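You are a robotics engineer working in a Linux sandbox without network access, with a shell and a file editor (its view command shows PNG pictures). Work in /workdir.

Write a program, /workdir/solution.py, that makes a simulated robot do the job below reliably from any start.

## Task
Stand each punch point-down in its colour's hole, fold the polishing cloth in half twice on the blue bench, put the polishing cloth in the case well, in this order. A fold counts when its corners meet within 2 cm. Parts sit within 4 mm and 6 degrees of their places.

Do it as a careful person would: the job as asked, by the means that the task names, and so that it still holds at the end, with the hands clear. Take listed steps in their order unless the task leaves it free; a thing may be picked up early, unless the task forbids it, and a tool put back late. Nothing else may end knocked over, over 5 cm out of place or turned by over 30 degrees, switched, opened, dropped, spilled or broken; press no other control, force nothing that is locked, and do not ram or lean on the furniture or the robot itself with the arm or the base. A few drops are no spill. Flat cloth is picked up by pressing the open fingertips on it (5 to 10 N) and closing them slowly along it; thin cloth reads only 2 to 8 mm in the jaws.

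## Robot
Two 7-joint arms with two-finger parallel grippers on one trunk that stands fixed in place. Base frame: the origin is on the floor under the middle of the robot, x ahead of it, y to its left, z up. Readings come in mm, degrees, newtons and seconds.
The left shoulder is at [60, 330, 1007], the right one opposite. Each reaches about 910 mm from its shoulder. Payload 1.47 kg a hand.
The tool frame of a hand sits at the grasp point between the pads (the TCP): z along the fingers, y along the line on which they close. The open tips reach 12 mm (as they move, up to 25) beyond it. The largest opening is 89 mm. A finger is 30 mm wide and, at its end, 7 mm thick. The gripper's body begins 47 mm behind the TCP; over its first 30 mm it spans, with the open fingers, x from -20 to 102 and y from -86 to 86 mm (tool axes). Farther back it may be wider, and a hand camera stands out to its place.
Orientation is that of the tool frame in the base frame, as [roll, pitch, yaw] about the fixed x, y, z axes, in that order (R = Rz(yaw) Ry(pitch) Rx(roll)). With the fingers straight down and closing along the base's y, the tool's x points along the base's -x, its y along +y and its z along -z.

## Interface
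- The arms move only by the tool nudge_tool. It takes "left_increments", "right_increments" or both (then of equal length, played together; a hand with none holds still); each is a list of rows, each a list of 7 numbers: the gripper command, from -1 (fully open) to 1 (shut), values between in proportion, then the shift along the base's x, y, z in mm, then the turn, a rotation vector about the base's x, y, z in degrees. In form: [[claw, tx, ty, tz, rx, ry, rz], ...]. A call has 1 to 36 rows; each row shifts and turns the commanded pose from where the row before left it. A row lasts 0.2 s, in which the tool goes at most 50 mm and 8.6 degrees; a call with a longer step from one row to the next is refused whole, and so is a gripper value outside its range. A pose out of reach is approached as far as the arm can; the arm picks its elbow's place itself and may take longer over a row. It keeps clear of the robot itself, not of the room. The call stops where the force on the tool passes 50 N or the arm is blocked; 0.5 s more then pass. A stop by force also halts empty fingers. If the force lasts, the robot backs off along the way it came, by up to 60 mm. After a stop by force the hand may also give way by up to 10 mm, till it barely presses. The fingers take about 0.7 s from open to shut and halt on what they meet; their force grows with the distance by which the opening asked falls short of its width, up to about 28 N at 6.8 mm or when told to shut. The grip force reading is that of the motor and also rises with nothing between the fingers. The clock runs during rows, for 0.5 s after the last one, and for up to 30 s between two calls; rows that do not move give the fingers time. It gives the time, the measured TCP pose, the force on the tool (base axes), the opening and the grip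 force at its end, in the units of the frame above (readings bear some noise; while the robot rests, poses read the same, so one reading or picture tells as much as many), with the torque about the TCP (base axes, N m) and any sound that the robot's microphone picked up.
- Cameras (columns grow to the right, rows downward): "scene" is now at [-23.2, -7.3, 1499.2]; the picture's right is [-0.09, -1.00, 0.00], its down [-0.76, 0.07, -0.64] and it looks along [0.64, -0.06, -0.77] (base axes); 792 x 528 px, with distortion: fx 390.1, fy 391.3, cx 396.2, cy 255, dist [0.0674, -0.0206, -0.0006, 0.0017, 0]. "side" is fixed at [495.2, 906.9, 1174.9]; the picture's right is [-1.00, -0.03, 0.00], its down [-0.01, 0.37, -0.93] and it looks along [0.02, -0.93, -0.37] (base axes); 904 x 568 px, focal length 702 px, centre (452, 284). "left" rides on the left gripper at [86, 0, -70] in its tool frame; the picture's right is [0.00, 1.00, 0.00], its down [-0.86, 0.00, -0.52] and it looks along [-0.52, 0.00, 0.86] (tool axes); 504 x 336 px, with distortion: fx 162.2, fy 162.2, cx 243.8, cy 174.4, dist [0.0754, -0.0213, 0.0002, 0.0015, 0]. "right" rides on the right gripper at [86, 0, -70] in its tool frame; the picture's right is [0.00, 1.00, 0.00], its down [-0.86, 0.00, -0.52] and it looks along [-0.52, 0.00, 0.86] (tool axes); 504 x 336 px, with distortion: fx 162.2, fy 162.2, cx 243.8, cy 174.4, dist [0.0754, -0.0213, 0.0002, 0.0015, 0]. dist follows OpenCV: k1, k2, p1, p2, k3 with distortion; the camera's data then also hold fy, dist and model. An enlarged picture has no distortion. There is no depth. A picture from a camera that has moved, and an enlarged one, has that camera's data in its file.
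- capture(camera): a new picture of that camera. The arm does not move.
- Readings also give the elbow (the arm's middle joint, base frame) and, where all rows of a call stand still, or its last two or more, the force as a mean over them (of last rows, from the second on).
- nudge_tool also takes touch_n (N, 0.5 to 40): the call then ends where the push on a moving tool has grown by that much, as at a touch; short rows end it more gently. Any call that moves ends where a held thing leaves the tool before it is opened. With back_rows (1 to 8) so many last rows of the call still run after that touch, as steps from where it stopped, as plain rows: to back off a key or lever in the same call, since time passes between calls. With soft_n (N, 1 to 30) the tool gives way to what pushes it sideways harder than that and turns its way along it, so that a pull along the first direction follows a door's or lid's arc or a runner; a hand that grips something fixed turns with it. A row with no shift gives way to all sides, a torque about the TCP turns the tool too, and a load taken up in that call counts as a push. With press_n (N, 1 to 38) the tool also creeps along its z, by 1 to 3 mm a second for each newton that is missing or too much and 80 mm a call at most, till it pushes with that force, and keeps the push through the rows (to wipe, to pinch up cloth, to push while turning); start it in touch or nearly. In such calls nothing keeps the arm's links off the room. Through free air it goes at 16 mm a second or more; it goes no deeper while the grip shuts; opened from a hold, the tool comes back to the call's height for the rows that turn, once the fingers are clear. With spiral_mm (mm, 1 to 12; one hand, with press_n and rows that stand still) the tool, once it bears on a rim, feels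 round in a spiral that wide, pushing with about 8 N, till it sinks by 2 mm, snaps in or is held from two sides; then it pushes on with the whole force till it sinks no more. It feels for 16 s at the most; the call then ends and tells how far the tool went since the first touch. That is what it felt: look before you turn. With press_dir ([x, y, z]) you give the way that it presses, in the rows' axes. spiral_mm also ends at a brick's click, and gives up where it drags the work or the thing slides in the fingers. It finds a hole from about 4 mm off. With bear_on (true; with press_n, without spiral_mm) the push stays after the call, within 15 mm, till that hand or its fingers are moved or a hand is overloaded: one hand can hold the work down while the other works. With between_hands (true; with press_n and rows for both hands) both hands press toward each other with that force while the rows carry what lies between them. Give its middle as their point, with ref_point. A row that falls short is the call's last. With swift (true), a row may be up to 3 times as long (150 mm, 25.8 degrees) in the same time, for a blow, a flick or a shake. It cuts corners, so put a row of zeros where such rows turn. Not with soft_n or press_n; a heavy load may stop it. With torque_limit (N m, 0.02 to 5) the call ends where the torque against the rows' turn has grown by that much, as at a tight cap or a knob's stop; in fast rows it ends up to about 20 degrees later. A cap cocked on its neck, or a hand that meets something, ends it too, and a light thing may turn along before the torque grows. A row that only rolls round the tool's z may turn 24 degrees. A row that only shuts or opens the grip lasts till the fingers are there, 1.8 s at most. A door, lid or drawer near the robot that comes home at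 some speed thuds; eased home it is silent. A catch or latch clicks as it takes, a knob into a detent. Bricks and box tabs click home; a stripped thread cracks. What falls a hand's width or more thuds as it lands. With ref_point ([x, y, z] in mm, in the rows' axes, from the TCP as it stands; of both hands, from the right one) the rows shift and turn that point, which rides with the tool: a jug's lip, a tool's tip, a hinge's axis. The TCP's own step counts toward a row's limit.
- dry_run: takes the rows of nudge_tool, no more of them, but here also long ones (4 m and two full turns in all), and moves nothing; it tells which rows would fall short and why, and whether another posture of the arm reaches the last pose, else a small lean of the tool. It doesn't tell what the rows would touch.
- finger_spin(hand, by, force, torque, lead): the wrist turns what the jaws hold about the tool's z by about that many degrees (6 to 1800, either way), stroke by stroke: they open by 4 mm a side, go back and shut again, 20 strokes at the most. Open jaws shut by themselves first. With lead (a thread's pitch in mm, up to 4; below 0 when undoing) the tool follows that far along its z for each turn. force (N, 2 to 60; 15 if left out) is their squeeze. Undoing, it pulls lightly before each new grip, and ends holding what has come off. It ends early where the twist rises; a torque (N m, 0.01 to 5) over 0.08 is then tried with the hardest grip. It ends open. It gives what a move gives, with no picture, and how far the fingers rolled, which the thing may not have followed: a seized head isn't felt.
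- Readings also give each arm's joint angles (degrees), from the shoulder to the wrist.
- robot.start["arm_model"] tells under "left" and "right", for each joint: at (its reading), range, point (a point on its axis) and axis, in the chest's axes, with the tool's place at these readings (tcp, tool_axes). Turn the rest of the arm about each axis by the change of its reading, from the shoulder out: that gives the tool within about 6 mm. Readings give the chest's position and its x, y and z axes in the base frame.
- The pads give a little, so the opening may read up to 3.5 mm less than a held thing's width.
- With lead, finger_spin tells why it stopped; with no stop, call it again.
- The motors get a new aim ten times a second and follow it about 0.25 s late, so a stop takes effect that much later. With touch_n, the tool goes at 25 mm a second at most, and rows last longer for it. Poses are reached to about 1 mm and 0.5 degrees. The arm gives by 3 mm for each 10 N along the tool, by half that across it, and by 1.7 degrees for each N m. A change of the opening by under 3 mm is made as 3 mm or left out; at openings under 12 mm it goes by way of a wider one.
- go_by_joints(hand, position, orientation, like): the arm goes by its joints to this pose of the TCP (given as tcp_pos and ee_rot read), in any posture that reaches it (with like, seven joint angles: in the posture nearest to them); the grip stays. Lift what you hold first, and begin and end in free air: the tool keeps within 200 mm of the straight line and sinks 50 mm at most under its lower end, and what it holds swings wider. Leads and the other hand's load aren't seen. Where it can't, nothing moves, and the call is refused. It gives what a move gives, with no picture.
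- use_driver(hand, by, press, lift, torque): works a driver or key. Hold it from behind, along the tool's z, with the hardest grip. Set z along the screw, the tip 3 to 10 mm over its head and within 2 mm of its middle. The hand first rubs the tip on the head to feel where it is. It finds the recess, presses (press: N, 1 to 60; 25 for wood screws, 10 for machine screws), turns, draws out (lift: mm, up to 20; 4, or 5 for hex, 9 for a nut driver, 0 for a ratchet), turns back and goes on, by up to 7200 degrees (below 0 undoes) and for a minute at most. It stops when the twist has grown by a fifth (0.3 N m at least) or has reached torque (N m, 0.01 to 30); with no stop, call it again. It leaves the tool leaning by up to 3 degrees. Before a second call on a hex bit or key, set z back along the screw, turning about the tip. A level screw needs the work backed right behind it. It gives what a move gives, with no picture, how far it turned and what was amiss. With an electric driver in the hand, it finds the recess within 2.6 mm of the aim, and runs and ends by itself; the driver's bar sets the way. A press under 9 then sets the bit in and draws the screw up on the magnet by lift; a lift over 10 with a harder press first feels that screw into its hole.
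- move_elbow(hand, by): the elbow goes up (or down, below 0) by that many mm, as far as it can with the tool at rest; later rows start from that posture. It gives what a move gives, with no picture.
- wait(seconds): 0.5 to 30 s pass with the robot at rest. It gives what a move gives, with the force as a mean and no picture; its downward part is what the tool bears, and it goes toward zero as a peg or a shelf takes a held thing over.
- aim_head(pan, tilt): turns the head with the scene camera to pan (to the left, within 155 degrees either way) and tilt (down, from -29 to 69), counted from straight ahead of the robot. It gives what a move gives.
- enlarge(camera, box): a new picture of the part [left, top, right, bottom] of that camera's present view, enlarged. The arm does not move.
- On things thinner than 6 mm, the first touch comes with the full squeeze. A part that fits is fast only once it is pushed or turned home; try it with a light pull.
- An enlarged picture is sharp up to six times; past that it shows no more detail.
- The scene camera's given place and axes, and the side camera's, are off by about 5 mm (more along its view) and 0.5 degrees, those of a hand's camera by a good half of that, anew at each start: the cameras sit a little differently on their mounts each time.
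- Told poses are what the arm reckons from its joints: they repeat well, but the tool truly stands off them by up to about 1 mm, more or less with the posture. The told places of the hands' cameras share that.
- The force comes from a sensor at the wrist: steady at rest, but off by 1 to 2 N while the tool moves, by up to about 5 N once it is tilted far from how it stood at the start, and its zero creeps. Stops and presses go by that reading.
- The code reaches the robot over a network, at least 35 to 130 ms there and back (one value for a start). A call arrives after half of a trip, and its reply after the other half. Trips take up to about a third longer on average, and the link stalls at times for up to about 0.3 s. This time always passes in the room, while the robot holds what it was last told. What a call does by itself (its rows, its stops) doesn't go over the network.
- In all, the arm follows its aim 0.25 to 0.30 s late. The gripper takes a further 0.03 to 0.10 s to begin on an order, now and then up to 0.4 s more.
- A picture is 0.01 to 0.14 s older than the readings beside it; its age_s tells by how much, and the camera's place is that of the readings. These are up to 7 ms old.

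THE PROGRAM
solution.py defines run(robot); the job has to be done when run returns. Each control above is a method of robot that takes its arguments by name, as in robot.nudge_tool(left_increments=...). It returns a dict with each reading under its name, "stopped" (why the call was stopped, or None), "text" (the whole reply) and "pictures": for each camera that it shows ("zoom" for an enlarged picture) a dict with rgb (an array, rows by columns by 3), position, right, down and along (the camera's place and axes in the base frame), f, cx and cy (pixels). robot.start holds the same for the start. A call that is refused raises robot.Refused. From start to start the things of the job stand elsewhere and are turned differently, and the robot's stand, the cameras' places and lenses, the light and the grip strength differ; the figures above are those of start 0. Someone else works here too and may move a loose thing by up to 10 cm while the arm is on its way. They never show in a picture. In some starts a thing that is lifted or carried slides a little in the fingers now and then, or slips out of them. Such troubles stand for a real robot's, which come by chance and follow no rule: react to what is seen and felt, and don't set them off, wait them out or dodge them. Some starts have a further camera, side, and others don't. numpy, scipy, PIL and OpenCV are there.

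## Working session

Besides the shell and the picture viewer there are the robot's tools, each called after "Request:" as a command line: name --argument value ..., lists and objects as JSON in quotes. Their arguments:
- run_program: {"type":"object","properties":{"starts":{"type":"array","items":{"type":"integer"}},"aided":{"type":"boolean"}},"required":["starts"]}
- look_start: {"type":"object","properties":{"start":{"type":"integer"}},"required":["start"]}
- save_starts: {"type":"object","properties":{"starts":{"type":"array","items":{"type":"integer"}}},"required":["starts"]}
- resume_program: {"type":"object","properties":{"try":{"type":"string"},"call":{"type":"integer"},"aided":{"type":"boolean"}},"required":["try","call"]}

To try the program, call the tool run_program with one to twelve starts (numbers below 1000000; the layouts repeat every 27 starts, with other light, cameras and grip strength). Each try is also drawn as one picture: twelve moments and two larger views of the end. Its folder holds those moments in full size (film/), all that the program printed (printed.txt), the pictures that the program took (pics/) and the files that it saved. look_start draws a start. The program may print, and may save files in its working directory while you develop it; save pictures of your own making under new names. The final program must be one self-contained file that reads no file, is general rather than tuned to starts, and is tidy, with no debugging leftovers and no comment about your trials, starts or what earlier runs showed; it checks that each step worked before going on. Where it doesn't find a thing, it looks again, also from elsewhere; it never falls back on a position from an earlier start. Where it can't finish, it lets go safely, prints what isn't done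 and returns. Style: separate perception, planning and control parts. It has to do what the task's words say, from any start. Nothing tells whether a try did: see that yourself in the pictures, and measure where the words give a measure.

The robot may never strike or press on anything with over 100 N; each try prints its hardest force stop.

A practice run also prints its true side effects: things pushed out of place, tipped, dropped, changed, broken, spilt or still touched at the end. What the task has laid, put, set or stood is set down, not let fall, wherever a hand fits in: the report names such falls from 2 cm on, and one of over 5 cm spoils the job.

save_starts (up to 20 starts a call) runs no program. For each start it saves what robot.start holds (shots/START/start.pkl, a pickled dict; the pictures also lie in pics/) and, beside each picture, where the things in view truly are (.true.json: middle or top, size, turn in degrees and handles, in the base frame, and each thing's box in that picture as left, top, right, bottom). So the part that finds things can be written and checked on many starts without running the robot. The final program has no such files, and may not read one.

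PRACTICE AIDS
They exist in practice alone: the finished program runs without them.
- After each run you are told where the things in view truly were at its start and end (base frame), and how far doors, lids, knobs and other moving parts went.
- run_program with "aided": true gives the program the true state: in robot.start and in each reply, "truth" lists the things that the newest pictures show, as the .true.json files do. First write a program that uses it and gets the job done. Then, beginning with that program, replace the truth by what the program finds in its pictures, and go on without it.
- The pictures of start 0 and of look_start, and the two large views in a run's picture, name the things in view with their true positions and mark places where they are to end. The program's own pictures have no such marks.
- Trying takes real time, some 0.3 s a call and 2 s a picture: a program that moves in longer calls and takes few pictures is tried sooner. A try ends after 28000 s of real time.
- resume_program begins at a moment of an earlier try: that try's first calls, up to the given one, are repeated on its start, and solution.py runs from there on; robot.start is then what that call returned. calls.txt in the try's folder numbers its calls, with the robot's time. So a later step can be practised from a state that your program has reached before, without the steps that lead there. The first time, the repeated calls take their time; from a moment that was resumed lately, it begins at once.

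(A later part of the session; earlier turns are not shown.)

```bash
cd /workdir; cat src/10_geometry.py src/20_camera.py src/30_cloth_seen.py
```

```text
"""Punches into their holes, then the polishing cloth folded twice and laid in the case well.

Units are mm, degrees and newtons; places are in the robot's base frame.
The file has four parts: geometry, perception, planning and control.
"""
from collections import namedtuple
from copy import copy
from itertools import combinations, product

import cv2
import numpy as np
from scipy import ndimage, optimize
from scipy.sparse.csgraph import dijkstra
from scipy.spatial.transform import Rotation

LEFT, RIGHT = "left", "right"
SHOULDER = {LEFT: np.array([60.0, 330.0, 1007.0]), RIGHT: np.array([60.0, -330.0, 1007.0])}
OPEN = 89.0                 # widest opening of the jaws
TIP = 25.0                  # the shut fingertips stand this far beyond the TCP
CAMERA_IN_TOOL = np.array([86.0, 0.0, -70.0])
CAMERA_AXIS = np.array([-0.517, 0.0, 0.856])
DOWN = [0.0, 0.0, -1.0]

BENCH_Z = 740.0
CLOTH_SIDE = 295.0

COLOURS = ("white", "yellow", "orange", "red", "pink", "purple", "blue", "green", "black")
PUNCH_LENGTH = {colour: 112.0 + 4 * i for i, colour in enumerate(COLOURS)}
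PUNCH_RADIUS = 6.0
HEAD_RADIUS = 4.9           # of the flat on the head
SLEEVE = (9.0, 45.0)        # the coloured grip runs between these distances from the head
PITCH = 31.0                # spacing of the holes, in the case and in the rack
HOLE_TOP = BENCH_Z + 62
HOLE_FLOOR = BENCH_Z + 6    # also the floor of the case well
WELL_RIM = BENCH_Z + 32


# ----------------------------------------------------------------------------------------------
# Geometry
# ----------------------------------------------------------------------------------------------

Pose = namedtuple("Pose", "p R")


def unit(angle):
    return np.array([np.cos(np.radians(angle)), np.sin(np.radians(angle))])


def bearing(v):
    return float(np.degrees(np.arctan2(v[1], v[0])))


def wrap(angle, period=360.0):
    return (angle + period / 2) % period - period / 2


def nearest(angle, to, period):
    """The angle, changed by whole periods so that it lies closest to `to`."""
    return to + wrap(angle - to, period)


def length(v):
    return float(np.linalg.norm(v))


def at_height(xy, z):
    xy = np.asarray(xy, float)[..., :2]
    return np.concatenate([xy, np.broadcast_to(z, xy.shape[:-1])[..., None]], -1)


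def circle(centre, radius, z, count=8):
    return at_height(np.asarray(centre)[:2] + radius * unit(np.arange(count) * 360 / count).T, z)


def turn(axis, angle):
    return Rotation.from_euler(axis, angle, degrees=True).as_matrix()


def pointing_down(yaw, pitch=0.0, roll=0.0):
    """Tool axes with the camera side toward `yaw`; the fingers lean toward that side by `pitch`
    and toward yaw + 90 by `roll`."""
    return turn("z", yaw) @ turn("x", roll) @ turn("y", -pitch) @ np.diag([1.0, -1.0, -1.0])


def yaw_of(R):
    return float(np.degrees(np.arctan2(R[0, 1], -R[1, 1])))


def lean_of(R):
    return float(np.degrees(np.arccos(np.clip(-R[2, 2], -1, 1))))


def azimuth(hand, point):
    return bearing(np.asarray(point)[:2] - SHOULDER[hand][:2])


def tip_pose(xy, height, R):
    """The pose that puts the shut fingertips at xy, `height` above the bench."""
    return Pose(at_height(xy, BENCH_Z + height) - TIP * R[:, 2], R)


def tip_of(pose):
    return pose.p + TIP * pose.R[:, 2]


def tip_reach(opening):
    """How far the fingertips stand beyond the TCP at this opening; they swing on 55 mm links."""
    return np.sqrt(55.0 ** 2 - (opening / 2 - 9.0) ** 2) - 30.0


class Case:
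    """The gift case. Its own x runs along the holes from white to black; the well lies toward -y."""

    HALF_LENGTH, BAR_HALF_WIDTH, WELL_MIDDLE, WELL_FRONT = 148.0, 22.0, -113.0, -210.0
    RING = (7.7, 12.6)

    def __init__(self, middle, angle):
        self.middle, self.angle = np.asarray(middle, float), float(angle)
        self.axes = np.array([unit(angle), unit(angle + 90)])

    def place(self, local):
        return self.middle + np.asarray(local, float) @ self.axes

    def local(self, xy):
        return (np.asarray(xy, float)[..., :2] - self.middle) @ self.axes.T

    def hole(self, colour):
        return self.place([(COLOURS.index(colour) - 4) * PITCH, 0])

    @property
    def well(self):
        return self.place([0, self.WELL_MIDDLE])

    @property
    def corners(self):
        x, back, front = self.HALF_LENGTH, self.BAR_HALF_WIDTH, self.WELL_FRONT
        return self.place([[x, back], [-x, back], [-x, front], [x, front]])

    @property
    def bar(self):
        """Corners of the raised bar that has the holes."""
        return self.place(np.array([[1, 1], [-1, 1], [-1, -1], [1, -1]]) * [self.HALF_LENGTH, self.BAR_HALF_WIDTH])

    @property
    def left_end(self):
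        return float(self.corners[:, 1].max())


def head_height(colour):
    """Height of the head of a punch that stands in a hole."""
    return HOLE_FLOOR + PUNCH_LENGTH[colour]
# ----------------------------------------------------------------------------------------------
# Perception: pictures in, places out
# ----------------------------------------------------------------------------------------------

class Picture:
    """A picture with its camera."""

    def __init__(self, data):
        self.rgb = np.asarray(data["rgb"], np.float32)
        self.position = np.array(data["position"], float)
        self.axes = np.array([data["right"], data["down"], data["along"]], float)
        self.focal = np.array([data["f"], data.get("fy") or data["f"]], float)
        self.centre = np.array([data["cx"], data["cy"]], float)
        self.dist = data.get("dist")
        self.size = np.array(self.rgb.shape[1::-1])

    def project(self, points):
        local = (np.asarray(points, float) - self.position) @ self.axes.T
        depth = np.maximum(local[..., 2], 1e-3)
        x, y = local[..., 0] / depth, local[..., 1] / depth
        if self.dist is not None:
            k1, k2, p1, p2, k3 = self.dist
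            r = np.minimum(x * x + y * y, 4.0)
            gain = 1 + k1 * r + k2 * r ** 2 + k3 * r ** 3
            x, y = (x * gain + 2 * p1 * x * y + p2 * (r + 2 * x * x),
                    y * gain + p1 * (r + 2 * y * y) + 2 * p2 * x * y)
        return np.stack([x, y], -1) * self.focal + self.centre

    def meet(self, seen_at, other):
        """Where the rays to these points end on their level if the camera truly stands like `other`."""
        rays = (seen_at - self.position) @ self.axes.T @ other.axes
        return other.position + rays * ((seen_at[..., 2] - other.position[2]) / rays[..., 2])[..., None]

    def frame(self, points):
        """The smallest box of the picture's shape that holds the points."""
        uv = self.project(points)
        low, high = uv.min(0), uv.max(0)
        half = self.size / 2 * np.clip(((high - low) / self.size).max(), 1 / 6, 1)
        middle = np.clip((low + high) / 2, half, self.size - half)
        return [*(middle - half), *(middle + half)]

    def shifted(self, error):
        """The same picture, its camera moved (mm) and turned (degrees) along its own axes."""
        other = copy(self)
        other.position = self.position + error[:3] @ self.axes
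        other.axes = self.axes @ Rotation.from_rotvec(error[3:] @ self.axes, degrees=True).as_matrix().T
        return other

    def sample(self, points):
        """Colours at a grid of points in space; black outside the picture."""
        uv = np.clip(self.project(points), -9, 9999).astype(np.float32)
        return cv2.remap(self.rgb, uv[..., 0], uv[..., 1], cv2.INTER_LINEAR)


class TopView:
    """A picture redrawn on a level plane: rows run along x, columns along y."""

    def __init__(self, picture, centre, half, z, cell=1.0):
        count = int(2 * half / cell)
        self.cell = cell
        self.origin = np.asarray(centre, float)[:2] - (count - 1) * cell / 2
        self.xy = self.origin + cell * np.stack(np.indices((count, count)), -1)
        self.rgb = picture.sample(at_height(self.xy, z))

    def inside(self, points):
        """Mask of the convex patch that the points span."""
        cells = np.int32(np.round((points - self.origin) / self.cell))[:, ::-1]
        return cv2.fillConvexPoly(np.zeros(self.rgb.shape[:2], np.uint8), cv2.convexHull(cells.copy()), 1) > 0

    def contour(self, mask):
        """Counter-clockwise outline of the largest patch in the mask, or None."""
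        found, _ = cv2.findContours(mask.astype(np.uint8), cv2.RETR_EXTERNAL, cv2.CHAIN_APPROX_NONE)
        if not found:
            return None
        points = self.origin + self.cell * max(found, key=cv2.contourArea)[:, 0, ::-1]
        return points if cv2.contourArea(points.astype(np.float32), True) > 0 else points[::-1]


def best_match(view, image, pattern, angles, measure=cv2.TM_CCOEFF_NORMED):
    """(likeness, middle, angle) of the place where an image drawn on the view looks most like the pattern."""
    count = len(image)
    best = (-np.inf, None, None)
    for angle in angles:
        spin = cv2.getRotationMatrix2D(((count - 1) / 2,) * 2, float(angle), 1.0)
        turned = cv2.warpAffine(image, spin, (count, count), flags=cv2.WARP_INVERSE_MAP | cv2.INTER_LINEAR)
        _, likeness, _, corner = cv2.minMaxLoc(cv2.matchTemplate(turned, pattern, measure))
        if likeness > best[0]:
            column, row = spin @ [corner[0] + (pattern.shape[1] - 1) / 2, corner[1] + (pattern.shape[0] - 1) / 2, 1]
            best = (likeness, view.origin + view.cell * np.array([row, column]), float(angle))
    return best


def pattern_grid(half_length, half_width, cell):
    rows, columns = (np.arange(-int(half / cell), int(half / cell) + 1) * cell for half in (half_length, half_width))
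    return np.stack(np.meshgrid(rows, columns, indexing="ij"), -1)


def edge_strength(picture, points, normals):
    """0 to 1 for each set of points: how plainly the colour changes across them."""
    inside, outside = (np.sqrt(picture.sample(points + side * normals) + 12) for side in (-1, 1))
    return np.tanh(np.linalg.norm(inside - outside, axis=-1) / 2).mean(-1)


def snap(picture, points, normals, reach):
    """(strength, shift): the level shift, within reach, that lays a model's edges on the picture's."""
    shift = np.zeros(3)
    for half, step in ((reach, 0.5), (0.6, 0.1)):
        shifts = shift + at_height(pattern_grid(half, half, step).reshape(-1, 2), 0)
        strength = edge_strength(picture, points + shifts[:, None], normals)
        shift = shifts[np.argmax(strength)]
    return float(strength.max()), shift[:2]
def is_cloth(rgb):
    r, g, b = np.moveaxis(cv2.GaussianBlur(rgb, (0, 0), 0.7), -1, 0)
    return (g - b > 0.25 * g + 4) & (g > 0.62 * r)


Corner = namedtuple("Corner", "point inward index doubt")
Box = namedtuple("Box", "centre angle size")


class Outline:
    """The cloth's silhouette on the bench, as counter-clockwise points 1 mm apart."""

    def __init__(self, contour):
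        smooth = ndimage.gaussian_filter1d(contour, 1.2, axis=0, mode="wrap")
        closed = np.vstack([smooth, smooth[:1]])
        run = np.r_[0, np.cumsum(np.linalg.norm(np.diff(closed, axis=0), axis=1))]
        steps = np.arange(0, run[-1], 1.0)
        self.points = np.stack([np.interp(steps, run, closed[:, i]) for i in (0, 1)], 1)
        moments = cv2.moments(self.points.astype(np.float32))
        self.area = moments["m00"]
        self.centre = np.array([moments["m10"], moments["m01"]]) / self.area
        self.corners = self._corners()

    def arc(self, start, stop):
        return self.points.take(np.arange(start, stop), axis=0, mode="wrap")

    def _turning(self, span):
        ahead = np.roll(self.points, -span, 0) - self.points
        behind = self.points - np.roll(self.points, span, 0)
        return wrap(np.degrees(np.arctan2(*ahead.T[::-1]) - np.arctan2(*behind.T[::-1])))

    def _corners(self):
        """Convex bends of the outline. A real corner of the cloth is a crisp right angle with
        straight sides; `doubt` grows as a bend departs from that."""
        fine, medium, coarse = self._turning(8), self._turning(22), self._turning(45)
        strength = fine + medium
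        peaks = (strength == ndimage.maximum_filter1d(strength, 41, mode="wrap")) & (medium > 28)
        found = []
        for i in np.flatnonzero(peaks):
            ends = self.arc(i - 25, i + 26)[[0, -1]]
            chord = bearing(ends[1] - ends[0])
            doubt = (0.4 * abs(fine[i] - 82) + 0.4 * abs(medium[i] - 87) + 0.3 * abs(coarse[i] - 89))
            found.append(Corner(self.points[i], chord + 90, int(i), float(doubt)))
        return found

    def box(self, facing=0.0):
        """The smallest rectangle round the outline, its own x as near to `facing` as can be."""
        centre, size, angle = cv2.minAreaRect(self.points.astype(np.float32))
        quarters = round((facing - angle) / 90)
        return Box(np.array(centre), angle + 90 * quarters, np.roll(size, quarters))

    def lengthwise(self):
        """That rectangle with its own x along its longer sides."""
        box = self.box()
        return box if box.size[0] > box.size[1] else self.box(wrap(box.angle + 90, 180))

    def extreme(self, direction):
        return self.points[np.argmax(self.points @ unit(direction))]


def find_cloth(picture, around, half, case):
    """Outline of the cloth on the bench near `around`. What the case covers is left out."""
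    view = TopView(picture, around, half, BENCH_Z + 2, cell=max(0.5, half / 400))
    solid = np.r_[at_height(case.corners, BENCH_Z + 2), at_height(case.corners, WELL_RIM),
                  at_height(case.bar, HOLE_TOP)]
    drop = (solid[:, 2:] - BENCH_Z - 2) / (picture.position[2] - solid[:, 2:])
    shadow = solid[:, :2] + drop * (solid[:, :2] - picture.position[:2])
    covered = ndimage.binary_dilation(view.inside(shadow), iterations=int(5 / view.cell))
    contour = view.contour(ndimage.binary_opening(is_cloth(view.rgb) & ~covered, iterations=2))
    if contour is None or cv2.contourArea(contour.astype(np.float32)) < 0.06 * CLOTH_SIDE ** 2:
        return None
    return Outline(contour)


def is_flat(cloth):
    """Whether the outline is the full square, with no corner tucked in."""
    angle = cloth.box().angle
    corners = np.array([cloth.extreme(angle + 45 + 90 * k) for k in range(4)])
    sides = np.linalg.norm(corners - np.roll(corners, 1, 0), axis=1)
    note("flat?", "%.3f" % (cloth.area / CLOTH_SIDE ** 2), sides)
    return cloth.area > 0.915 * CLOTH_SIDE ** 2 and sides.min() > CLOTH_SIDE - 22


def is_folded(cloth, times):
    """Whether the outline is the trim rectangle of a cloth folded that often. Layers that miss one
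    another by 2 cm would widen it by at least 1 cm."""
    size = np.sort(cloth.box().size)
    excess = size - [CLOTH_SIDE / 2, CLOTH_SIDE / times]
    note("folded?", excess, "%.3f" % (cloth.area / size.prod()))
    return -14 < excess.min() and excess.max() < 14 and cloth.area > 0.9 * size.prod()


def middle_line(cloth, angle):
    """(centre, angle, length) of the line that halves the flat cloth, square to about that angle."""
    left, right = ((cloth.extreme(angle + side * 45) + cloth.extreme(angle + side * 135)) / 2 for side in (1, -1))
    return (left + right) / 2, bearing(left - right) - 90, length(left - right)


def find_bench_edge(picture, around, half):
    """The x of the bench's near edge."""
    view = TopView(picture, around, half, BENCH_Z, cell=half / 150)
    seen = view.rgb.sum(-1) > 0
    blue = ((unlike_bench(view.rgb) < 0.5) & seen).sum(1) / np.maximum(seen.sum(1), 1)
    rise = ndimage.gaussian_filter1d(blue, 3, order=1)
    return float(view.xy[np.argmax(rise), 0, 0]) if blue.max() - blue.min() > 0.4 else None
```

```bash
cd /workdir; cat src/50_plan_reach.py src/54_plan_cloth.py src/60_rig.py
```

```text
# ----------------------------------------------------------------------------------------------
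# Planning: places in, poses out
# ----------------------------------------------------------------------------------------------

WRIST_REACH = 618.0


def stretch(hand, pose):
    """Distance from the shoulder to the wrist that this pose asks for."""
    along = pose.R[:, 2]
    to_flange = pose.p - 247 * along - SHOULDER[hand]
    across = to_flange - along * (to_flange @ along)
    return length(to_flange - 76 * across / length(across))


def reachable(hand, pose, margin=0.0):
    swivel = abs(wrap(yaw_of(pose.R) - azimuth(hand, pose.p)))
    return stretch(hand, pose) < WRIST_REACH - margin and swivel < 150


def hand_boxes(opening):
    """The gripper as boxes (low, high) in the tool frame; it is the same on both sides of y = 0."""
    tip, gap = tip_reach(opening), opening / 2
    boxes = [((-15.5, gap, tip - far), (15.5, gap + 7 + 0.4 * far, tip - near))
             for near, far in ((0, 8), (8, 16), (16, 26), (26, 40), (40, 72))]
    boxes += [((-20, 0, -77), (20, gap + 44, -47)),      # knuckles
              ((20, 0, -100), (102, 48, -47)),           # camera
              ((-42, 0, -250), (42, 64, -77)),           # housing
              ((-80, 0, -165), (0, 35, -95))]            # connector
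    return np.array(boxes, float)


def clearance(pose, opening, points):
    """Least distance from the gripper to the points."""
    if len(points) == 0:
        return np.inf
    local = (points - pose.p) @ pose.R
    local[:, 1] = np.abs(local[:, 1])
    boxes = hand_boxes(opening)[:, None]
    outside = np.maximum(np.maximum(boxes[:, :, 0] - local, local - boxes[:, :, 1]), 0)
    return float(np.sqrt((outside ** 2).sum(-1).min()))


def punch_points(standing):
    """Points on the surface of standing punches, given as {colour: xy}."""
    rings = [circle(xy, PUNCH_RADIUS + 0.3, head_height(colour) - drop)
             for colour, xy in standing.items() for drop in (0, 7, 15, 30, 50)]
    return np.concatenate(rings) if rings else np.empty((0, 3))


def viewpoint(hand, target, distance, yaw, pitch):
    """A pose whose camera looks at the target from that distance, drawn in toward the arm if need be."""
    R = pointing_down(yaw, pitch)
    pose = Pose(np.asarray(target, float) - R @ (distance * CAMERA_AXIS + CAMERA_IN_TOOL), R)
    inward = -at_height(unit(azimuth(hand, pose.p)), 0)
    for _ in range(40):
        if stretch(hand, pose) < WRIST_REACH - 10:
            break
        pose = Pose(pose.p + 10 * inward, R)
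    return pose


WRIST_NEAR = 185.0
SHOVE_OPENING = 80.0
PINCH_OPENING = 60.0
PINCH_INSET = 18.0
GRIP_DEPTH = 22.0           # how much of an edge the jaws take
GRIP_GAP = 6.0              # between the fingertips and the bench's edge
EDGE_LANE = {LEFT: 600.0, RIGHT: 90.0}      # the y at which a hand has room to work level with the bench's edge
GRIP_LEAN = {LEFT: 48.0, RIGHT: 32.0}
SPREAD_ANGLE = 100.0        # the way that the hand goes as it lays the cloth out
DIAGONAL = CLOTH_SIDE * 2 ** 0.5


def in_reach(hand, pose_at, leans):
    """The first of the leans at which the wrist is neither too far from the shoulder nor too near."""
    for lean in leans:
        pose = pose_at(lean)
        if WRIST_NEAR < stretch(hand, pose) < WRIST_REACH - 8:
            break
    return pose


LEANS = sorted(range(-30, 56), key=abs)


def leaning(hand, xy, height, R):
    """Shut fingertips at xy, tilted from R along the arm no more than the reach demands."""
    along = turn("z", azimuth(hand, xy))
    return in_reach(hand, lambda lean: tip_pose(xy, height, along @ turn("y", -lean) @ along.T @ R), LEANS)


def pitched(hand, xy, height, yaw):
    """Like `leaning`, but with both fingertips level."""
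    return in_reach(hand, lambda pitch: tip_pose(xy, height, pointing_down(yaw, pitch)), LEANS)


def edgewise(hand, heading, lean):
    """Tool axes for holding a sheet by its faces: the fingers lean toward `heading` and the jaws
    close in the upright plane of that heading."""
    side = 1 if hand == LEFT else -1
    return pointing_down(heading + side * 90, 0, -side * lean)


def tip_height(pose, opening):
    """How far the lowest point of the fingers stands above the bench."""
    corners = np.array([[x, side * (opening / 2 + 5), tip_reach(opening)] for x in (-11, 11) for side in (-1, 1)])
    return float((pose.p + corners @ pose.R.T)[:, 2].min() - BENCH_Z)


def with_tips_at(pose, opening, height):
    return Pose(pose.p + [0, 0, height - tip_height(pose, opening)], pose.R)


def case_points(case):
    """Points on the case's rim and bar, and on the punches in it."""
    def outline(corners, z):
        return at_height(np.concatenate(np.linspace(corners, np.roll(corners, 1, 0), 24)), z)

    return np.r_[outline(case.corners, WELL_RIM), outline(case.bar, HOLE_TOP),
                 punch_points({colour: case.hole(colour) for colour in COLOURS})]


def room(hand, poses, opening, obstacles):
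    """The least clearance along the poses; below zero if one is out of reach."""
    return min(clearance(pose, opening, obstacles) if reachable(hand, pose) else -1.0 for pose in poses)


def plan_shove(hand, start, goal, by, obstacles, height=0.0):
    """Poses that slide two fingertips from start to goal while turning by that angle, or None."""
    for swivel in sorted(range(-135, 136, 15), key=abs):
        yaw = azimuth(hand, (start + goal) / 2) + swivel - by / 2
        way = [pitched(hand, start + share * (goal - start), height, yaw + share * by)
               for share in np.linspace(0, 1, 5)]
        if max(lean_of(pose.R) for pose in way) < 32 and room(hand, way, SHOVE_OPENING, obstacles) > 10:
            return way
    return None


def choose_corner(cloth, just_hung):
    """The bend of the outline that is likeliest to be a free corner. After a hanging, it is to be a
    neighbour of the corner that was pinned, so that the pleats of that hanging are pulled apart."""
    pinned = cloth.extreme(SPREAD_ANGLE)

    def doubt(corner):
        return corner.doubt + just_hung * 0.2 * min(abs(length(corner.point - pinned) - CLOTH_SIDE), 100)

    return min(cloth.corners, key=doubt)


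def lift_way(hand, grip, heading, height):
    """Poses that raise an edge gripped at the bench's edge until the cloth hangs over the bench."""
    return [leaning(hand, grip + [x, 0], up, edgewise(hand, heading, lean))
            for x, up, lean in ((10, 45, GRIP_LEAN[hand] - 10), (70, 150, 15), (120, height, 0))]


def spread_way(site):
    """Poses that lower the cloth, hanging by a corner, and lay it out round the site."""
    hanging = DIAGONAL - GRIP_DEPTH
    stations = [(-40, hanging + 35, 0), (-35, hanging + 12, 0), (15, hanging - 15, 0), (135, hanging - 120, 5),
                (280, hanging - 270, 15), (hanging - 35, 45, 30), (hanging - 5, 17, 30)]
    return [leaning(LEFT, site + (along - DIAGONAL / 2) * unit(SPREAD_ANGLE), height,
                    edgewise(LEFT, SPREAD_ANGLE + 180, lean)) for along, height, lean in stations]


def tent_ways(centre, angle, span, edge):
    """For each hand, poses that pinch the cloth's middle line, lift it till both halves hang, and lay
    them down together toward `angle`."""
    across = span / 2 * unit(angle + 90)
    back = np.clip((centre[0] - abs(across[0]) - edge - 45) / unit(angle)[0], 0, 100)
    stations = [(0, 0), (0, 60), (0, 155), (-back, 150), (5 - back, 125), (80 - back, 55), (130 - back, 16),
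                (145 - back, 10)]
    return {hand: [pitched(hand, spot + along * unit(angle), height, angle + 90) for along, height in stations]
            for hand, spot in ((LEFT, centre + across), (RIGHT, centre - across))}


def plan_fold_site(case, edge):
    """Where the flat cloth should lie for the first fold: near enough for the right hand, with room for it."""
    obstacles, x = case_points(case), edge + DIAGONAL / 2 + 5
    behind = (obstacles[:, :2] - [x, 0]) @ unit(SPREAD_ANGLE)
    nearest_y = max((behind.max() + DIAGONAL / 2 + 45) / unit(SPREAD_ANGLE)[1], 300)
    for y in nearest_y + np.arange(0, 100, 10):
        way = tent_ways(np.array([x, y]), SPREAD_ANGLE - 135, CLOTH_SIDE - 2 * PINCH_INSET, edge)[RIGHT]
        if min(clearance(pose, PINCH_OPENING, obstacles) for pose in way) > 25:
            break
    return np.array([x, y])


def grip_spot(box, edge):
    """Where the fingertips meet on the middle line of cloth that juts over the bench's edge."""
    return box.centre + (edge - GRIP_GAP - box.centre[0]) / unit(box.angle)[0] * unit(box.angle)


def scoop_way(hand, grip, heading, thickness):
    """(opening, pose) pairs that bring the near fingertip under jutting cloth, even if it droops, raise
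    it, and close the far finger on it."""
    R = edgewise(hand, heading, GRIP_LEAN[hand])
    upward = R[:, 1] * np.sign(R[2, 1])
    return [(opening, Pose(at_height(grip - back * unit(heading), BENCH_Z + height) + opening / 2 * upward
                           - tip_reach(opening) * R[:, 2], R))
            for opening, back, height in ((80, 50, 90), (80, 50, -24), (80, 2, -24), (80, 2, -10), (62, 2, 0),
                                          (44, 2, 1), (26, 2, 1), (thickness + 8, 2, 1), (thickness, 2, 1))]


def page_turn(strip, grip):
    """Poses that carry the strip's near end, held at `grip`, over onto its far end."""
    span = 2 * (strip.centre - grip) @ unit(strip.angle)
    stations = [(0.02, 40, 38), (0.16, 100, 15), (0.41, 125, 0), (0.7, 100, -8), (0.93, 50, -10), (1.0, 14, -10)]
    return [leaning(LEFT, grip + share * span * unit(strip.angle), height, edgewise(LEFT, strip.angle, lean))
            for share, height, lean in stations]


def lay_way(hand, case, heading, flip):
    """Poses that lower the folded cloth, held by an edge, into the well and lay it down with its free
    end toward `heading`; with a flip of 180 degrees it comes to lie on its other face."""
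    hanging = CLOTH_SIDE / 2 - GRIP_DEPTH
    stations = [(hanging + 10, 290, 0), (hanging + 10, hanging + 25, 0), (hanging - 8, hanging - 4, 5),
                (75, 78, 12), (22, 32, 15), (0, 18, 15)]
    return [leaning(hand, case.well + (along - hanging + CLOTH_SIDE / 4) * unit(heading), height,
                    edgewise(hand, heading, lean) @ turn("z", flip)) for along, height, lean in stations]


def plan_lay(case, edge):
    """(hand, poses) for laying the cloth along the well, its held edge as level as can be."""
    obstacles, choices = case_points(case), []
    passage = obstacles[obstacles[:, 1] > EDGE_LANE[RIGHT] - 100, 0].min(initial=np.inf) - edge
    toll = {LEFT: 0, RIGHT: 9 + max(0, 135 - passage) + max(0, 275 - edge)}
    for hand, heading, flip in product((LEFT, RIGHT), (case.angle, case.angle + 180), (0, 180)):
        way = lay_way(hand, case, heading, flip)
        skew = max(np.degrees(np.arcsin(abs(pose.R[2, 0]))) for pose in way[1:])
        free = min(room(hand, way, 0, obstacles), room(hand, way[-1:], 50, obstacles))
        choices.append((skew + 3 * max(0, 12 - free) + toll[hand] + flip / 60, hand, way, (heading, flip, skew, free, passage)))
    return min(choices, key=lambda choice: choice[0])[1:]


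# ----------------------------------------------------------------------------------------------
# Control
# ----------------------------------------------------------------------------------------------

class Failed(Exception):
    """A step of the job could not be done."""


def jaw_command(opening):
    return float(np.clip(1 - 2 * opening / OPEN, -1, 1))


def swing(hand, start, goal):
    """The turn from start to goal as (change of yaw, change of lean); the yaw goes the way round
    that keeps the wrist within its range."""
    yaws = [nearest(yaw_of(pose.R), azimuth(hand, pose.p), 360) for pose in (start, goal)]
    lean = turn("z", -yaws[1]) @ goal.R @ (turn("z", -yaws[0]) @ start.R).T
    return yaws[1] - yaws[0], Rotation.from_matrix(lean).as_rotvec(degrees=True)


def rows_needed(hand, start, goal, step):
    yaw, lean = swing(hand, start, goal)
    return int(max(1, np.ceil(length(goal.p - start.p) / step), np.ceil(np.hypot(yaw, length(lean)) / 8)))


def increments(hand, start, goal, count):
    yaw, lean = swing(hand, start, goal)
    first = yaw_of(start.R)
    axes = [turn("z", first + yaw * s) @ Rotation.from_rotvec(lean * s, degrees=True).as_matrix()
            @ turn("z", -first) @ start.R for s in np.linspace(0, 1, count + 1)]
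    return [[*(goal.p - start.p) / count, *Rotation.from_matrix(b @ a.T).as_rotvec(degrees=True)]
            for a, b in zip(axes, axes[1:])]


class Rig:
    """The robot's controls, in terms of poses, openings and pictures."""

    STILL = [0.0] * 6

    def __init__(self, robot):
        self.robot = robot
        self.state = robot.start
        self.opening = {hand: OPEN for hand in SHOULDER}
        self.mount_error = {hand: np.zeros(6) for hand in SHOULDER}
        self.wide = {}

    def pose(self, hand):
        R = Rotation.from_euler("xyz", self.state[f"{hand}_ee_rot"], degrees=True).as_matrix()
        return Pose(np.array(self.state[f"{hand}_tcp_pos"], float), R)

    def force(self, hand):
        return np.array(self.state[f"{hand}_contact_force"], float)

    def width(self, hand):
        return self.state[f"{hand}_gripper_width"]

    def squeeze(self, hand):
        return self.state[f"{hand}_finger_force"]

    def play(self, rows, **options):
        """Runs rows of [opening, shift, turn] for one or both hands; tells why it stopped, if it did."""
        count = max(map(len, rows.values()))
        for first in range(0, count, 36):
            part = {hand: own[first:first + 36] for hand, own in rows.items()}
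            self.opening.update({hand: own[-1][0] for hand, own in part.items()})
            self.state = self.robot.nudge_tool(**options, **{
                f"{hand}_increments": [[jaw_command(row[0]), *map(float, row[1:])] for row in own]
                for hand, own in part.items()})
            if self.state["stopped"]:
                break
        return self.state["stopped"]

    def move(self, ways, step=48.0, **options):
        """Takes each hand through its list of poses, leg by leg together."""
        rows = {hand: [] for hand in ways}
        at = {hand: self.pose(hand) for hand in ways}
        for leg in range(max(map(len, ways.values()))):
            goal = {hand: way[min(leg, len(way) - 1)] for hand, way in ways.items()}
            count = max(rows_needed(hand, at[hand], goal[hand], step) for hand in ways)
            for hand in ways:
                rows[hand] += [[self.opening[hand], *row] for row in increments(hand, at[hand], goal[hand], count)]
            at = goal
        return self.play(rows, **options)

    def go(self, hand, *poses, opening=None, **options):
        if opening is not None:
            self.opening[hand] = opening
        return self.move({hand: poses}, **options)

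    def arrived(self, hand, pose, within=8.0):
        return length(self.pose(hand).p - pose.p) < within

    def raised(self, hand, by):
        pose = self.pose(hand)
        return Pose(pose.p + [0, 0, by], pose.R)

    def jaws(self, hands, *openings, **options):
        return self.play({hand: [[opening, *self.STILL] for opening in openings] for hand in hands}, **options)

    def rest(self, hand, pose):
        """Goes by the joints, which also unwinds the arm into its usual posture."""
        angles = Rotation.from_matrix(pose.R).as_euler("xyz", degrees=True)
        try:
            self.state = self.robot.go_by_joints(hand=hand, position=pose.p.tolist(), orientation=angles.tolist(),
                                                 like=[0, -10, 0, 100, 0, 90, 0])
        except self.robot.Refused:
            self.go(hand, pose)

    def _picture(self, camera, data):
        picture = Picture(data)
        return picture.shifted(self.mount_error[camera]) if camera in SHOULDER else picture

    def capture(self, camera):
        data = self.robot.capture(camera=camera)["pictures"][camera]
        self.wide[camera] = Picture(data), self.pose(camera) if camera in SHOULDER else None
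        return self._picture(camera, data)

    def look(self, camera, points):
        """An enlarged picture that just holds these points."""
        if camera not in self.wide:
            self.capture(camera)
        wide, then = self.wide[camera]
        if then is not None:
            now = self.pose(camera)
            points = (points - now.p) @ now.R @ then.R.T + then.p
        box = [int(round(edge)) for edge in wide.frame(points)]
        return self._picture(camera, self.robot.enlarge(camera=camera, box=box)["pictures"]["zoom"])
```

```bash
cd /workdir; cat src/62_bench.py src/72_handling.py src/74_cloth.py
```

```text
PARK = {LEFT: Pose(np.array([330.0, 560.0, 1100.0]), pointing_down(20)),
        RIGHT: Pose(np.array([330.0, -560.0, 1100.0]), pointing_down(-20))}
WORK_AREA = np.array([620.0, -120.0])
TRAVEL_HEIGHT = BENCH_Z + 185       # the fingertips pass over everything at this height


class Bench:
    """What is known about the things on the bench, and the looks that keep it up to date."""

    def __init__(self, rig):
        self.rig = rig
        self.case = None
        self.rack = None
        self.placed = []
        self.edge = None
        self.cloth = None

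    def travel(self, hand, *poses, **options):
        """Up to the travel height, across, and down to the first pose."""
        def aloft(pose):
            return Pose(pose.p + [0, 0, max(0.0, TRAVEL_HEIGHT - tip_of(pose)[2])], pose.R)

        ways = [aloft(self.rig.pose(hand)), aloft(poses[0]), *poses]
        ways = [pose for pose, before in zip(ways, [self.rig.pose(hand)] + ways)
                if length(pose.p - before.p) > 0.5 or pose is poses[-1]]
        return self.rig.go(hand, *ways, **options)

    def overviews(self, hand):
        """Wide pictures of the bench from one place after another."""
        self.rig.rest(hand, PARK[hand])
        yield self.rig.capture("scene")
        side = 1 if hand == LEFT else -1
        for y in (150, 400, -50):
            target = np.array([620, side * y, BENCH_Z])
            self.travel(hand, viewpoint(hand, target, 450, azimuth(hand, target), 30), opening=OPEN)
            yield self.rig.capture(hand)

    def search(self, hand, find, confirm, what):
        """Looks for a thing from afar until a close look confirms the place."""
        for picture in self.overviews(hand):
            guess = find(picture)
            found = None if guess is None else confirm(guess)
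            if found is not None:
                return found
        raise Failed(f"the {what} is nowhere to be seen")

    def view_case(self, hand, case, swivel=0.0, pitch=30.0, margin=30.0):
        """(picture, case) from a close look at the rings near where they are thought to be, or None."""
        self.travel(hand, viewpoint(hand, at_height(case.middle, HOLE_TOP), 270,
                                    azimuth(hand, case.middle) + swivel, pitch))
        picture = self.rig.look(hand, np.r_[circle(case.hole(COLOURS[0]), margin, HOLE_TOP),
                                            circle(case.hole(COLOURS[-1]), margin, HOLE_TOP)])
        found = find_case(picture, case.middle, margin + 20)
        return None if found is None else (picture, found)

    def locate_case(self, hand):
        seen = self.case and self.view_case(hand, self.case, margin=110)
        self.case = (seen or self.search(hand, lambda picture: find_case(picture, WORK_AREA, 380),
                                         lambda guess: self.view_case(hand, guess, margin=60), "case"))[1]

    def calibrate(self, hand):
        """Measures how the hand's camera sits on its mount, from three looks at the rings."""
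        for _ in range(3):
            sightings = [self.view_case(hand, self.case, swivel, pitch)
                         for swivel, pitch in ((-80, 0), (0, 30), (80, 0))]
            if all(sightings) and np.ptp([case.middle for _, case in sightings], axis=0).max() < 15:
                error, self.case = mount_error(sightings)
                self.rig.mount_error[hand] += error
                note("mount", hand, error)
                return
            self.locate_case(hand)

    def view_rack(self, middle, angle, margin=30.0):
        """The rack and its punches from a close look at its side, or None."""
        wanted = [colour for colour in COLOURS if colour not in self.placed]
        target = at_height(middle, HOLE_TOP + 35)
        self.travel(RIGHT, viewpoint(RIGHT, target, 290, nearest(angle, azimuth(RIGHT, middle), 180) + 90, 0),
                    opening=OPEN)
        rack = find_rack(self.rig.look(RIGHT, circle(middle, 140 + margin, target[2])), middle, margin + 20, wanted)
        return rack if rack and rack.punches else None

    def locate_rack(self):
        seen = self.rack and self.view_rack(self.rack.middle, self.rack.angle, margin=110)
        self.rack = seen or self.search(RIGHT, lambda picture: locate_rack(picture, WORK_AREA - [0, 100], 330),
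                                        lambda guess: self.view_rack(*guess, margin=50), "rack")
        note("rack", self.rack.middle, self.rack.angle, len(self.rack.punches))

    def look_down(self, xy, radius):
        """A picture of the bench round xy from the left hand, taken from straight above."""
        pose = viewpoint(LEFT, at_height(np.asarray(xy) - [115, 0], BENCH_Z), 450, 0, 15)
        self.travel(LEFT, pose, opening=OPEN)
        return self.rig.look(LEFT, circle(xy, radius, BENCH_Z))

    def locate_edge(self):
        y = self.case.left_end + 300
        guess = find_bench_edge(self.rig.capture("scene"), [350, y - 300], 220)
        for x in ([] if guess is None else [guess + 20]) + [300, 450]:
            self.edge = find_bench_edge(self.look_down([x + 60, y], 170), [x, y], 100)
            if self.edge is not None:
                return
        raise Failed("the bench's edge is nowhere to be seen")

    def view_cloth(self, around, radius=250.0):
        """The cloth's outline from above, or None; looks again if it lies off the middle of the picture."""
        for _ in range(3):
            cloth = find_cloth(self.look_down(around, radius), around, radius + 60, self.case)
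            if cloth is None or np.abs(cloth.points - around).max() < radius - 5:
                break
            around, radius = cloth.centre, 250.0
        return cloth

    def locate_cloth(self, around=None, radius=250.0):
        seen = None if around is None else self.view_cloth(np.asarray(around, float), radius)
        self.cloth = seen or self.search(LEFT, lambda picture: find_cloth(picture, [620, 300], 560, self.case),
                                         lambda guess: self.view_cloth(guess.centre), "cloth")
        note("cloth", self.cloth.centre)
        return self.cloth


class Handling:
    """The ways in which the hands take hold of cloth."""

    def __init__(self, rig):
        self.rig = rig

    def press(self, poses, force, opening):
        """Sets the fingertips down on the cloth."""
        rig = self.rig
        rig.opening.update(dict.fromkeys(poses, opening))
        rig.move({hand: [with_tips_at(pose, opening, height) for height in (70, 16, 5)]
                  for hand, pose in poses.items()})
        rig.jaws(poses, *[opening] * 3, press_n=force, press_dir=DOWN)

    def lift(self, hands, by=70.0):
        ways = {hand: [self.rig.raised(hand, by)] for hand in hands}
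        for _ in range(3):
            if not self.rig.move(ways):
                break

    def slide(self, hand, way):
        """Moves the cloth under two fingertips from the first pose through the others."""
        rig = self.rig
        self.press({hand: way[0]}, 5.5, SHOVE_OPENING)
        level = min(tip_height(rig.pose(hand), SHOVE_OPENING), 10)
        rig.go(hand, *[with_tips_at(pose, SHOVE_OPENING, level) for pose in way[1:]], step=32,
               press_n=5.5, press_dir=DOWN)
        self.lift([hand])

    def dab(self, xy, yaw):
        """Presses a crease flat under two fingertips."""
        self.press({LEFT: pitched(LEFT, xy, 0, nearest(yaw, azimuth(LEFT, xy), 180))}, 18, SHOVE_OPENING)
        self.lift([LEFT], 30)

    def holds(self, hand):
        return 1.0 < self.rig.width(hand) < 25

    def squeeze(self, hands):
        """Shuts the jaws anew where they have not taken a firm hold."""
        for hand in hands:
            if self.rig.squeeze(hand) < 15:
                self.rig.jaws([hand], self.rig.width(hand) + 5, 0)
        note(" hold", *[(self.rig.width(hand), self.rig.squeeze(hand)) for hand in hands])
        return all(map(self.holds, hands))

    def pinch(self, poses):
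        """Gathers flat cloth between the pressing fingertips."""
        rig = self.rig
        self.press(poses, 6, PINCH_OPENING)
        openings = np.linspace(PINCH_OPENING, 9, 12)
        swung = np.maximum(np.diff(tip_reach(openings)), 0)
        rig.play({hand: [[opening, *(pose.R @ [0.4 * (-1) ** i, 0, -out]), 0, 0, 0]
                         for i, (opening, out) in enumerate(zip(openings[1:], swung))]
                  for hand, pose in poses.items()}, press_n=6, press_dir=DOWN)
        rig.play({hand: [[opening, 0, 0, up, 0, 0, 0] for opening, up in ((9, 2.5), (0, 0.5), (0, 0.5))]
                  for hand in poses})
        return self.squeeze(poses)

    def scoop(self, hand, way):
        """Takes cloth that juts over the bench's edge by its faces."""
        rig = self.rig
        rig.go(hand, *[pose for _, pose in way[:3]], opening=way[0][0], step=35)
        if not rig.arrived(hand, way[2][1], 5):
            return False
        poses = [rig.pose(hand)] + [pose for _, pose in way[3:]]
        rows = [[opening, *(to.p - at.p), 0, 0, 0] for (opening, _), at, to in zip(way[3:], poses, poses[1:])]
        rig.play({hand: rows[:-1] + [[0, *rows[-1][1:]], [0, *rig.STILL]]})
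        return self.squeeze([hand])

    def release(self, hands, opening=50.0):
        """Opens the jaws and draws them back along the fingers."""
        rig = self.rig
        rig.jaws(hands, opening / 2, opening)
        rig.move({hand: [Pose(rig.pose(hand).p - 35 * rig.pose(hand).R[:, 2], rig.pose(hand).R)] for hand in hands})
        self.lift(hands, 45)


class ClothJob:
    """Spreads the cloth out, folds it twice and lays it in the well."""

    def __init__(self, rig, bench):
        self.rig, self.bench, self.hands = rig, bench, Handling(rig)
        self.folds = 0          # how many folds have been made, if the outline bears them out
        self.crease = None      # the way that the first crease faces
        self.hung = False

    def do(self):
        """Takes the step that the cloth's present shape calls for, until it lies in the well."""
        bench = self.bench
        bench.locate_edge()
        bench.locate_cloth()
        for _ in range(7):
            if self.folds == 2 and is_folded(bench.cloth, 2):
                if self.stow():
                    return
            elif self.folds and is_folded(bench.cloth, 1):
                self.fold_again()
            elif is_flat(bench.cloth):
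                self.fold_once()
            else:
                self.hang()
        raise Failed("the cloth is not folded and in the well")

    def shove(self, goal, by=0.0, radius=250.0):
        """Slides the cloth as a whole, so that its middle comes to the goal."""
        bench = self.bench
        way = plan_shove(LEFT, bench.cloth.centre, np.asarray(goal, float), by, case_points(bench.case))
        self.hands.slide(LEFT, way)
        if self.crease is not None:
            self.crease += by
        return bench.locate_cloth(goal, radius)

    def hang(self):
        """Takes a corner at the bench's edge, lifts the cloth by it till it hangs free, and lays it out."""
        rig, bench, hands = self.rig, self.bench, self.hands
        corner = choose_corner(bench.cloth, self.hung)
        out = corner.point - bench.cloth.centre
        expected = np.array([bench.edge + 35, EDGE_LANE[LEFT]])
        by = wrap(-corner.inward)
        cloth = self.shove(expected - turn("z", by)[:2, :2] @ out, by)
        corner = min(cloth.corners, key=lambda k: k.doubt + 0.5 * length(k.point - expected))
        note("corner", corner.point, corner.inward, corner.doubt)
        grip = np.array([bench.edge - GRIP_GAP, EDGE_LANE[LEFT]])
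        hands.slide(LEFT, plan_shove(LEFT, corner.point + 80 * unit(corner.inward), grip + [80 - GRIP_DEPTH, 0],
                                     -wrap(corner.inward), case_points(bench.case)))
        bench.locate_cloth(grip + [100, 0], 220)
        site = plan_fold_site(bench.case, bench.edge)
        self.crease, self.hung = None, hands.scoop(LEFT, scoop_way(LEFT, grip, 0, 2))
        peek(LEFT)
        if self.hung:
            way = spread_way(site)
            rig.go(LEFT, *lift_way(LEFT, grip, 0, DIAGONAL + 15), way[0], step=40)
            peek(LEFT); note("cloth hangs")
            rig.go(LEFT, *way[1:], step=28)
        hands.release([LEFT], 36)
        bench.locate_cloth(site)

    def fold_once(self):
        """Both hands lift the cloth by its middle line and lay the hanging halves down together."""
        rig, bench, hands, cloth = self.rig, self.bench, self.hands, self.bench.cloth
        self.hung = False
        centre, angle, span = middle_line(cloth, cloth.box(SPREAD_ANGLE - 135).angle)
        ways = tent_ways(centre, angle, span - 2 * PINCH_INSET, bench.edge)
        for hand, way in ways.items():
            bench.travel(hand, with_tips_at(way[0], PINCH_OPENING, 70), opening=PINCH_OPENING)
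        if hands.pinch({hand: way[0] for hand, way in ways.items()}):
            rig.move({hand: way[1:] for hand, way in ways.items()}, step=25)
        hands.release(ways)
        bench.travel(RIGHT, PARK[RIGHT])
        self.folds, self.crease = 1, bench.locate_cloth(centre).box(angle).angle

    def offer(self, lane, facing):
        """Squares the folded cloth up to the bench's edge, jutting over it, with the side that faces
        that way turned to the back."""
        box = self.bench.cloth.box(facing)
        goal = [self.bench.edge - GRIP_GAP - GRIP_DEPTH + box.size[0] / 2, lane]
        return self.shove(goal, -wrap(box.angle), box.size.max() / 2 + 60).box()

    def fold_again(self):
        """The left hand takes one end of the strip at the bench's edge and turns it over like a page."""
        rig, bench, hands = self.rig, self.bench, self.hands
        self.hung = False
        strip = self.shove([bench.edge + 170, EDGE_LANE[LEFT]], -bench.cloth.lengthwise().angle).box()
        if self.crease is not None:
            outward = nearest(strip.angle + 90, self.crease, 180)
            for along in (85, -85):
                hands.dab(strip.centre + along * unit(strip.angle) + (strip.size[1] / 2 - 12) * unit(outward), outward)
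            bench.locate_cloth(strip.centre, 200)
        strip = self.offer(EDGE_LANE[LEFT], 0)
        grip = grip_spot(strip, bench.edge)
        if hands.scoop(LEFT, scoop_way(LEFT, grip, strip.angle, 4)):
            rig.go(LEFT, *page_turn(strip, grip), step=25)
        hands.release([LEFT], 60)
        self.folds = 2
        square = bench.locate_cloth(strip.centre + [70, 0], 160).box()
        hands.dab(square.centre - (square.size[0] / 2 - 12) * unit(square.angle), square.angle)
        bench.locate_cloth(square.centre, 130)

    def stow(self):
        rig, bench, hands = self.rig, self.bench, self.hands
        hand, way, info = plan_lay(bench.case, bench.edge)
        note("lay", hand, np.array(info))
        if hand == RIGHT:
            self.offer(bench.case.left_end + 130, 90 if self.crease is None else self.crease)
        square = self.offer(EDGE_LANE[hand], 90 if self.crease is None else self.crease)
        grip = grip_spot(square, bench.edge)
        if hand == RIGHT:
            bench.travel(LEFT, PARK[LEFT])
        approach = scoop_way(hand, grip, square.angle, 8)
        bench.travel(hand, approach[0][1])
        if hands.scoop(hand, approach):
            peek(hand)
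            rig.go(hand, *lift_way(hand, grip, square.angle, 290), step=30)
            rig.go(hand, *way[:2], step=35)
            peek(hand); note("cloth over")
            rig.go(hand, *way[2:], step=18); peek(hand); note("cloth laid")
        hands.release([hand])
        bench.travel(hand, viewpoint(hand, at_height(bench.case.well, HOLE_FLOOR), 380, azimuth(hand, bench.case.well), 25), opening=OPEN)
        rig.look(hand, circle(bench.case.well, 170, HOLE_FLOOR))
        note("cloth well", bench.case.well)
        return True
```

```bash
cd /workdir; for f in 54_plan_cloth 72_handling 74_cloth; do diff src/$f.py src_030/$f.py | grep -v '^<' ; done
```

```text
8c8
---
> GRIP_GAP = 9.0              # between the fingertips and the bench's edge
10,12c10,11
---
> GRIP_LEAN = 32.0
> DRAW_ANGLE = 15.0           # cloth drawn square over the bench's edge may catch on it
83c82
---
>     pinned = cloth.extreme(DRAW_ANGLE)
91,94c90,91
---
> def hang_lane(case):
>     return max(case.left_end + 250, 480.0)
97,103c94,102
---
> def plan_hang(corner, edge, lane):
>     """Two lists of poses for a pin on the corner. The first pushes the cloth off the bench's edge and
>     sweeps along it till all of the cloth hangs; the second draws it back up, which irons it out."""
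>     start, brink = corner.point + 26 * unit(corner.inward), edge + 18
>     askew = wrap(corner.inward - 180 - 0.7 * DRAW_ANGLE)
>     off = [(start + [brink, start[1]]) / 2, [brink, start[1]]] + [[brink, lane + y] for y in (180, 40, -110, 0)]
>     back = [[brink, lane] + along * unit(DRAW_ANGLE) for along in (100, 200, 300, 400)]
>     off, back = ([leaning(LEFT, np.array(xy), 0, pointing_down(-askew / 2)) for xy in way] for way in (off, back))
>     return [leaning(LEFT, start, 0, pointing_down(askew / 2))] + off, back
117c116
---
> def plan_fold_site(cloth, case, edge):
119,126c118,130
---
>     obstacles, half = case_points(case), CLOTH_SIDE / 2
>     angle = np.clip(cloth.box(-20).angle, -50, 10)
>     x = edge + half * np.abs(unit(angle)).sum() + 3
>     choices = []
>     for y in case.left_end + np.arange(100, 400, 15):
>         centre = np.array([x, y])
>         inside = (obstacles[:, :2] - centre) @ np.array([unit(angle), unit(angle + 90)]).T
>         if np.abs(inside).max(1).min() > half + 15:
>             way = tent_ways(centre, angle, CLOTH_SIDE - 2 * PINCH_INSET, edge)[RIGHT]
>             cost = (lean_of(way[0].R) + 0.3 * max(lean_of(pose.R) for pose in way) + 0.02 * length(centre - cloth.centre)
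>                     + 3 * max(0, 25 - room(RIGHT, way, PINCH_OPENING, obstacles)))
>             choices.append((cost, Box(centre, angle, None)))
>     return min(choices, key=lambda choice: choice[0])[1]
134,142c138,141
---
> def edge_approach(hand, grip, heading):
>     """Poses that bring the near finger under the jutting cloth and the far one over it."""
>     return [tip_pose(grip - back * unit(heading), height, edgewise(hand, heading, GRIP_LEAN))
>             for back, height in ((10, 110), (12, 25), (0, -6))]
148c147
---
>     stations = [(0.02, 40, 28), (0.16, 100, 15), (0.41, 125, 0), (0.7, 100, -8), (0.93, 50, -10), (1.0, 14, -10)]
16a17,24
>     def drag(self, hand, way, force):
>         """Takes the pressing fingertips along the way; tells whether they came to its end."""
>         rig, opening = self.rig, self.rig.opening[hand]
>         level = min(tip_height(rig.pose(hand), opening), 10)
>         way = [with_tips_at(pose, opening, level) for pose in way]
>         rig.go(hand, *way, step=32, press_n=force, press_dir=DOWN)
>         return rig.arrived(hand, way[-1], 25)
> 
25d32
27,29c34
---
>         self.drag(hand, way[1:], 5.5)
31a37,45
>     def hang(self, off, back):
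>         """Pins a corner and takes it along both ways. The pin is not lifted while the cloth hangs from it."""
>         self.press({LEFT: off[0]}, 9, 0)
>         self.drag(LEFT, off[1:], 9)
>         for _ in range(3):
>             if self.drag(LEFT, [pose for pose in back if pose.p[0] > self.rig.pose(LEFT).p[0]] or back[-1:], 9):
>                 break
>         self.lift([LEFT])
> 
61,62c75,76
---
>     def grip_edge(self, hand, way, thickness):
>         """Takes cloth that juts over the bench's edge by its faces, rising as the jaws close."""
64,65c78,79
---
>         rig.go(hand, *way, opening=80.0)
>         if not rig.arrived(hand, way[-1], 5):
67,69c81,83
---
>         rise = BENCH_Z + thickness / 2 + 2 - tip_of(way[-1])[2]
>         rig.play({hand: [[opening, 0, 0, share * rise, 0, 0, 0]
>                          for opening, share in ((65, 0.2), (50, 0.3), (35, 0.3), (22, 0.2), (12, 0), (0, 0))]})
73,77c87,88
---
>         self.rig.jaws(hands, opening / 2, opening)
>         self.lift(hands)
17c17
---
>         for _ in range(16):
39,46c39,46
---
>         """Hangs the cloth off the bench by a corner and draws it back up."""
>         bench, cloth = self.bench, self.bench.cloth
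>         corner, lane = choose_corner(cloth, self.hung), hang_lane(bench.case)
>         outward = bearing(corner.point - cloth.centre)
>         behind = ((cloth.centre - cloth.points) @ unit(outward)).max()
>         goal = np.array([bench.edge + behind - 25, lane])
>         expected = goal + [length(corner.point - cloth.centre), 0]
>         corner = min(self.shove(goal, -outward).corners, key=lambda k: k.doubt + 0.5 * length(k.point - expected))
48,61c48,50
---
>         self.hands.hang(*plan_hang(corner, bench.edge, lane))
>         self.crease, self.hung = None, True
>         bench.locate_cloth([bench.edge + 220, lane + 55])
65c54
---
>         rig, bench, hands = self.rig, self.bench, self.hands
67c56,60
---
>         site = plan_fold_site(bench.cloth, bench.case, bench.edge)
>         cloth = self.shove(site.centre, site.angle - bench.cloth.box(site.angle).angle)
>         if not is_flat(cloth):
>             return
>         centre, angle, span = middle_line(cloth, cloth.box(site.angle).angle)
96c89
---
>         if hands.grip_edge(LEFT, edge_approach(LEFT, grip, strip.angle), 4):
114,116c107,109
---
>         approach = edge_approach(hand, grip, square.angle)
>         bench.travel(hand, approach[0])
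>         if hands.grip_edge(hand, approach, 10):
118c111,112
---
>             rig.go(hand, *[leaning(hand, grip + [x, 0], height, edgewise(hand, square.angle, lean))
>                            for x, height, lean in ((10, 50, 25), (70, 150, 10), (100, 290, 0))], step=30)
```

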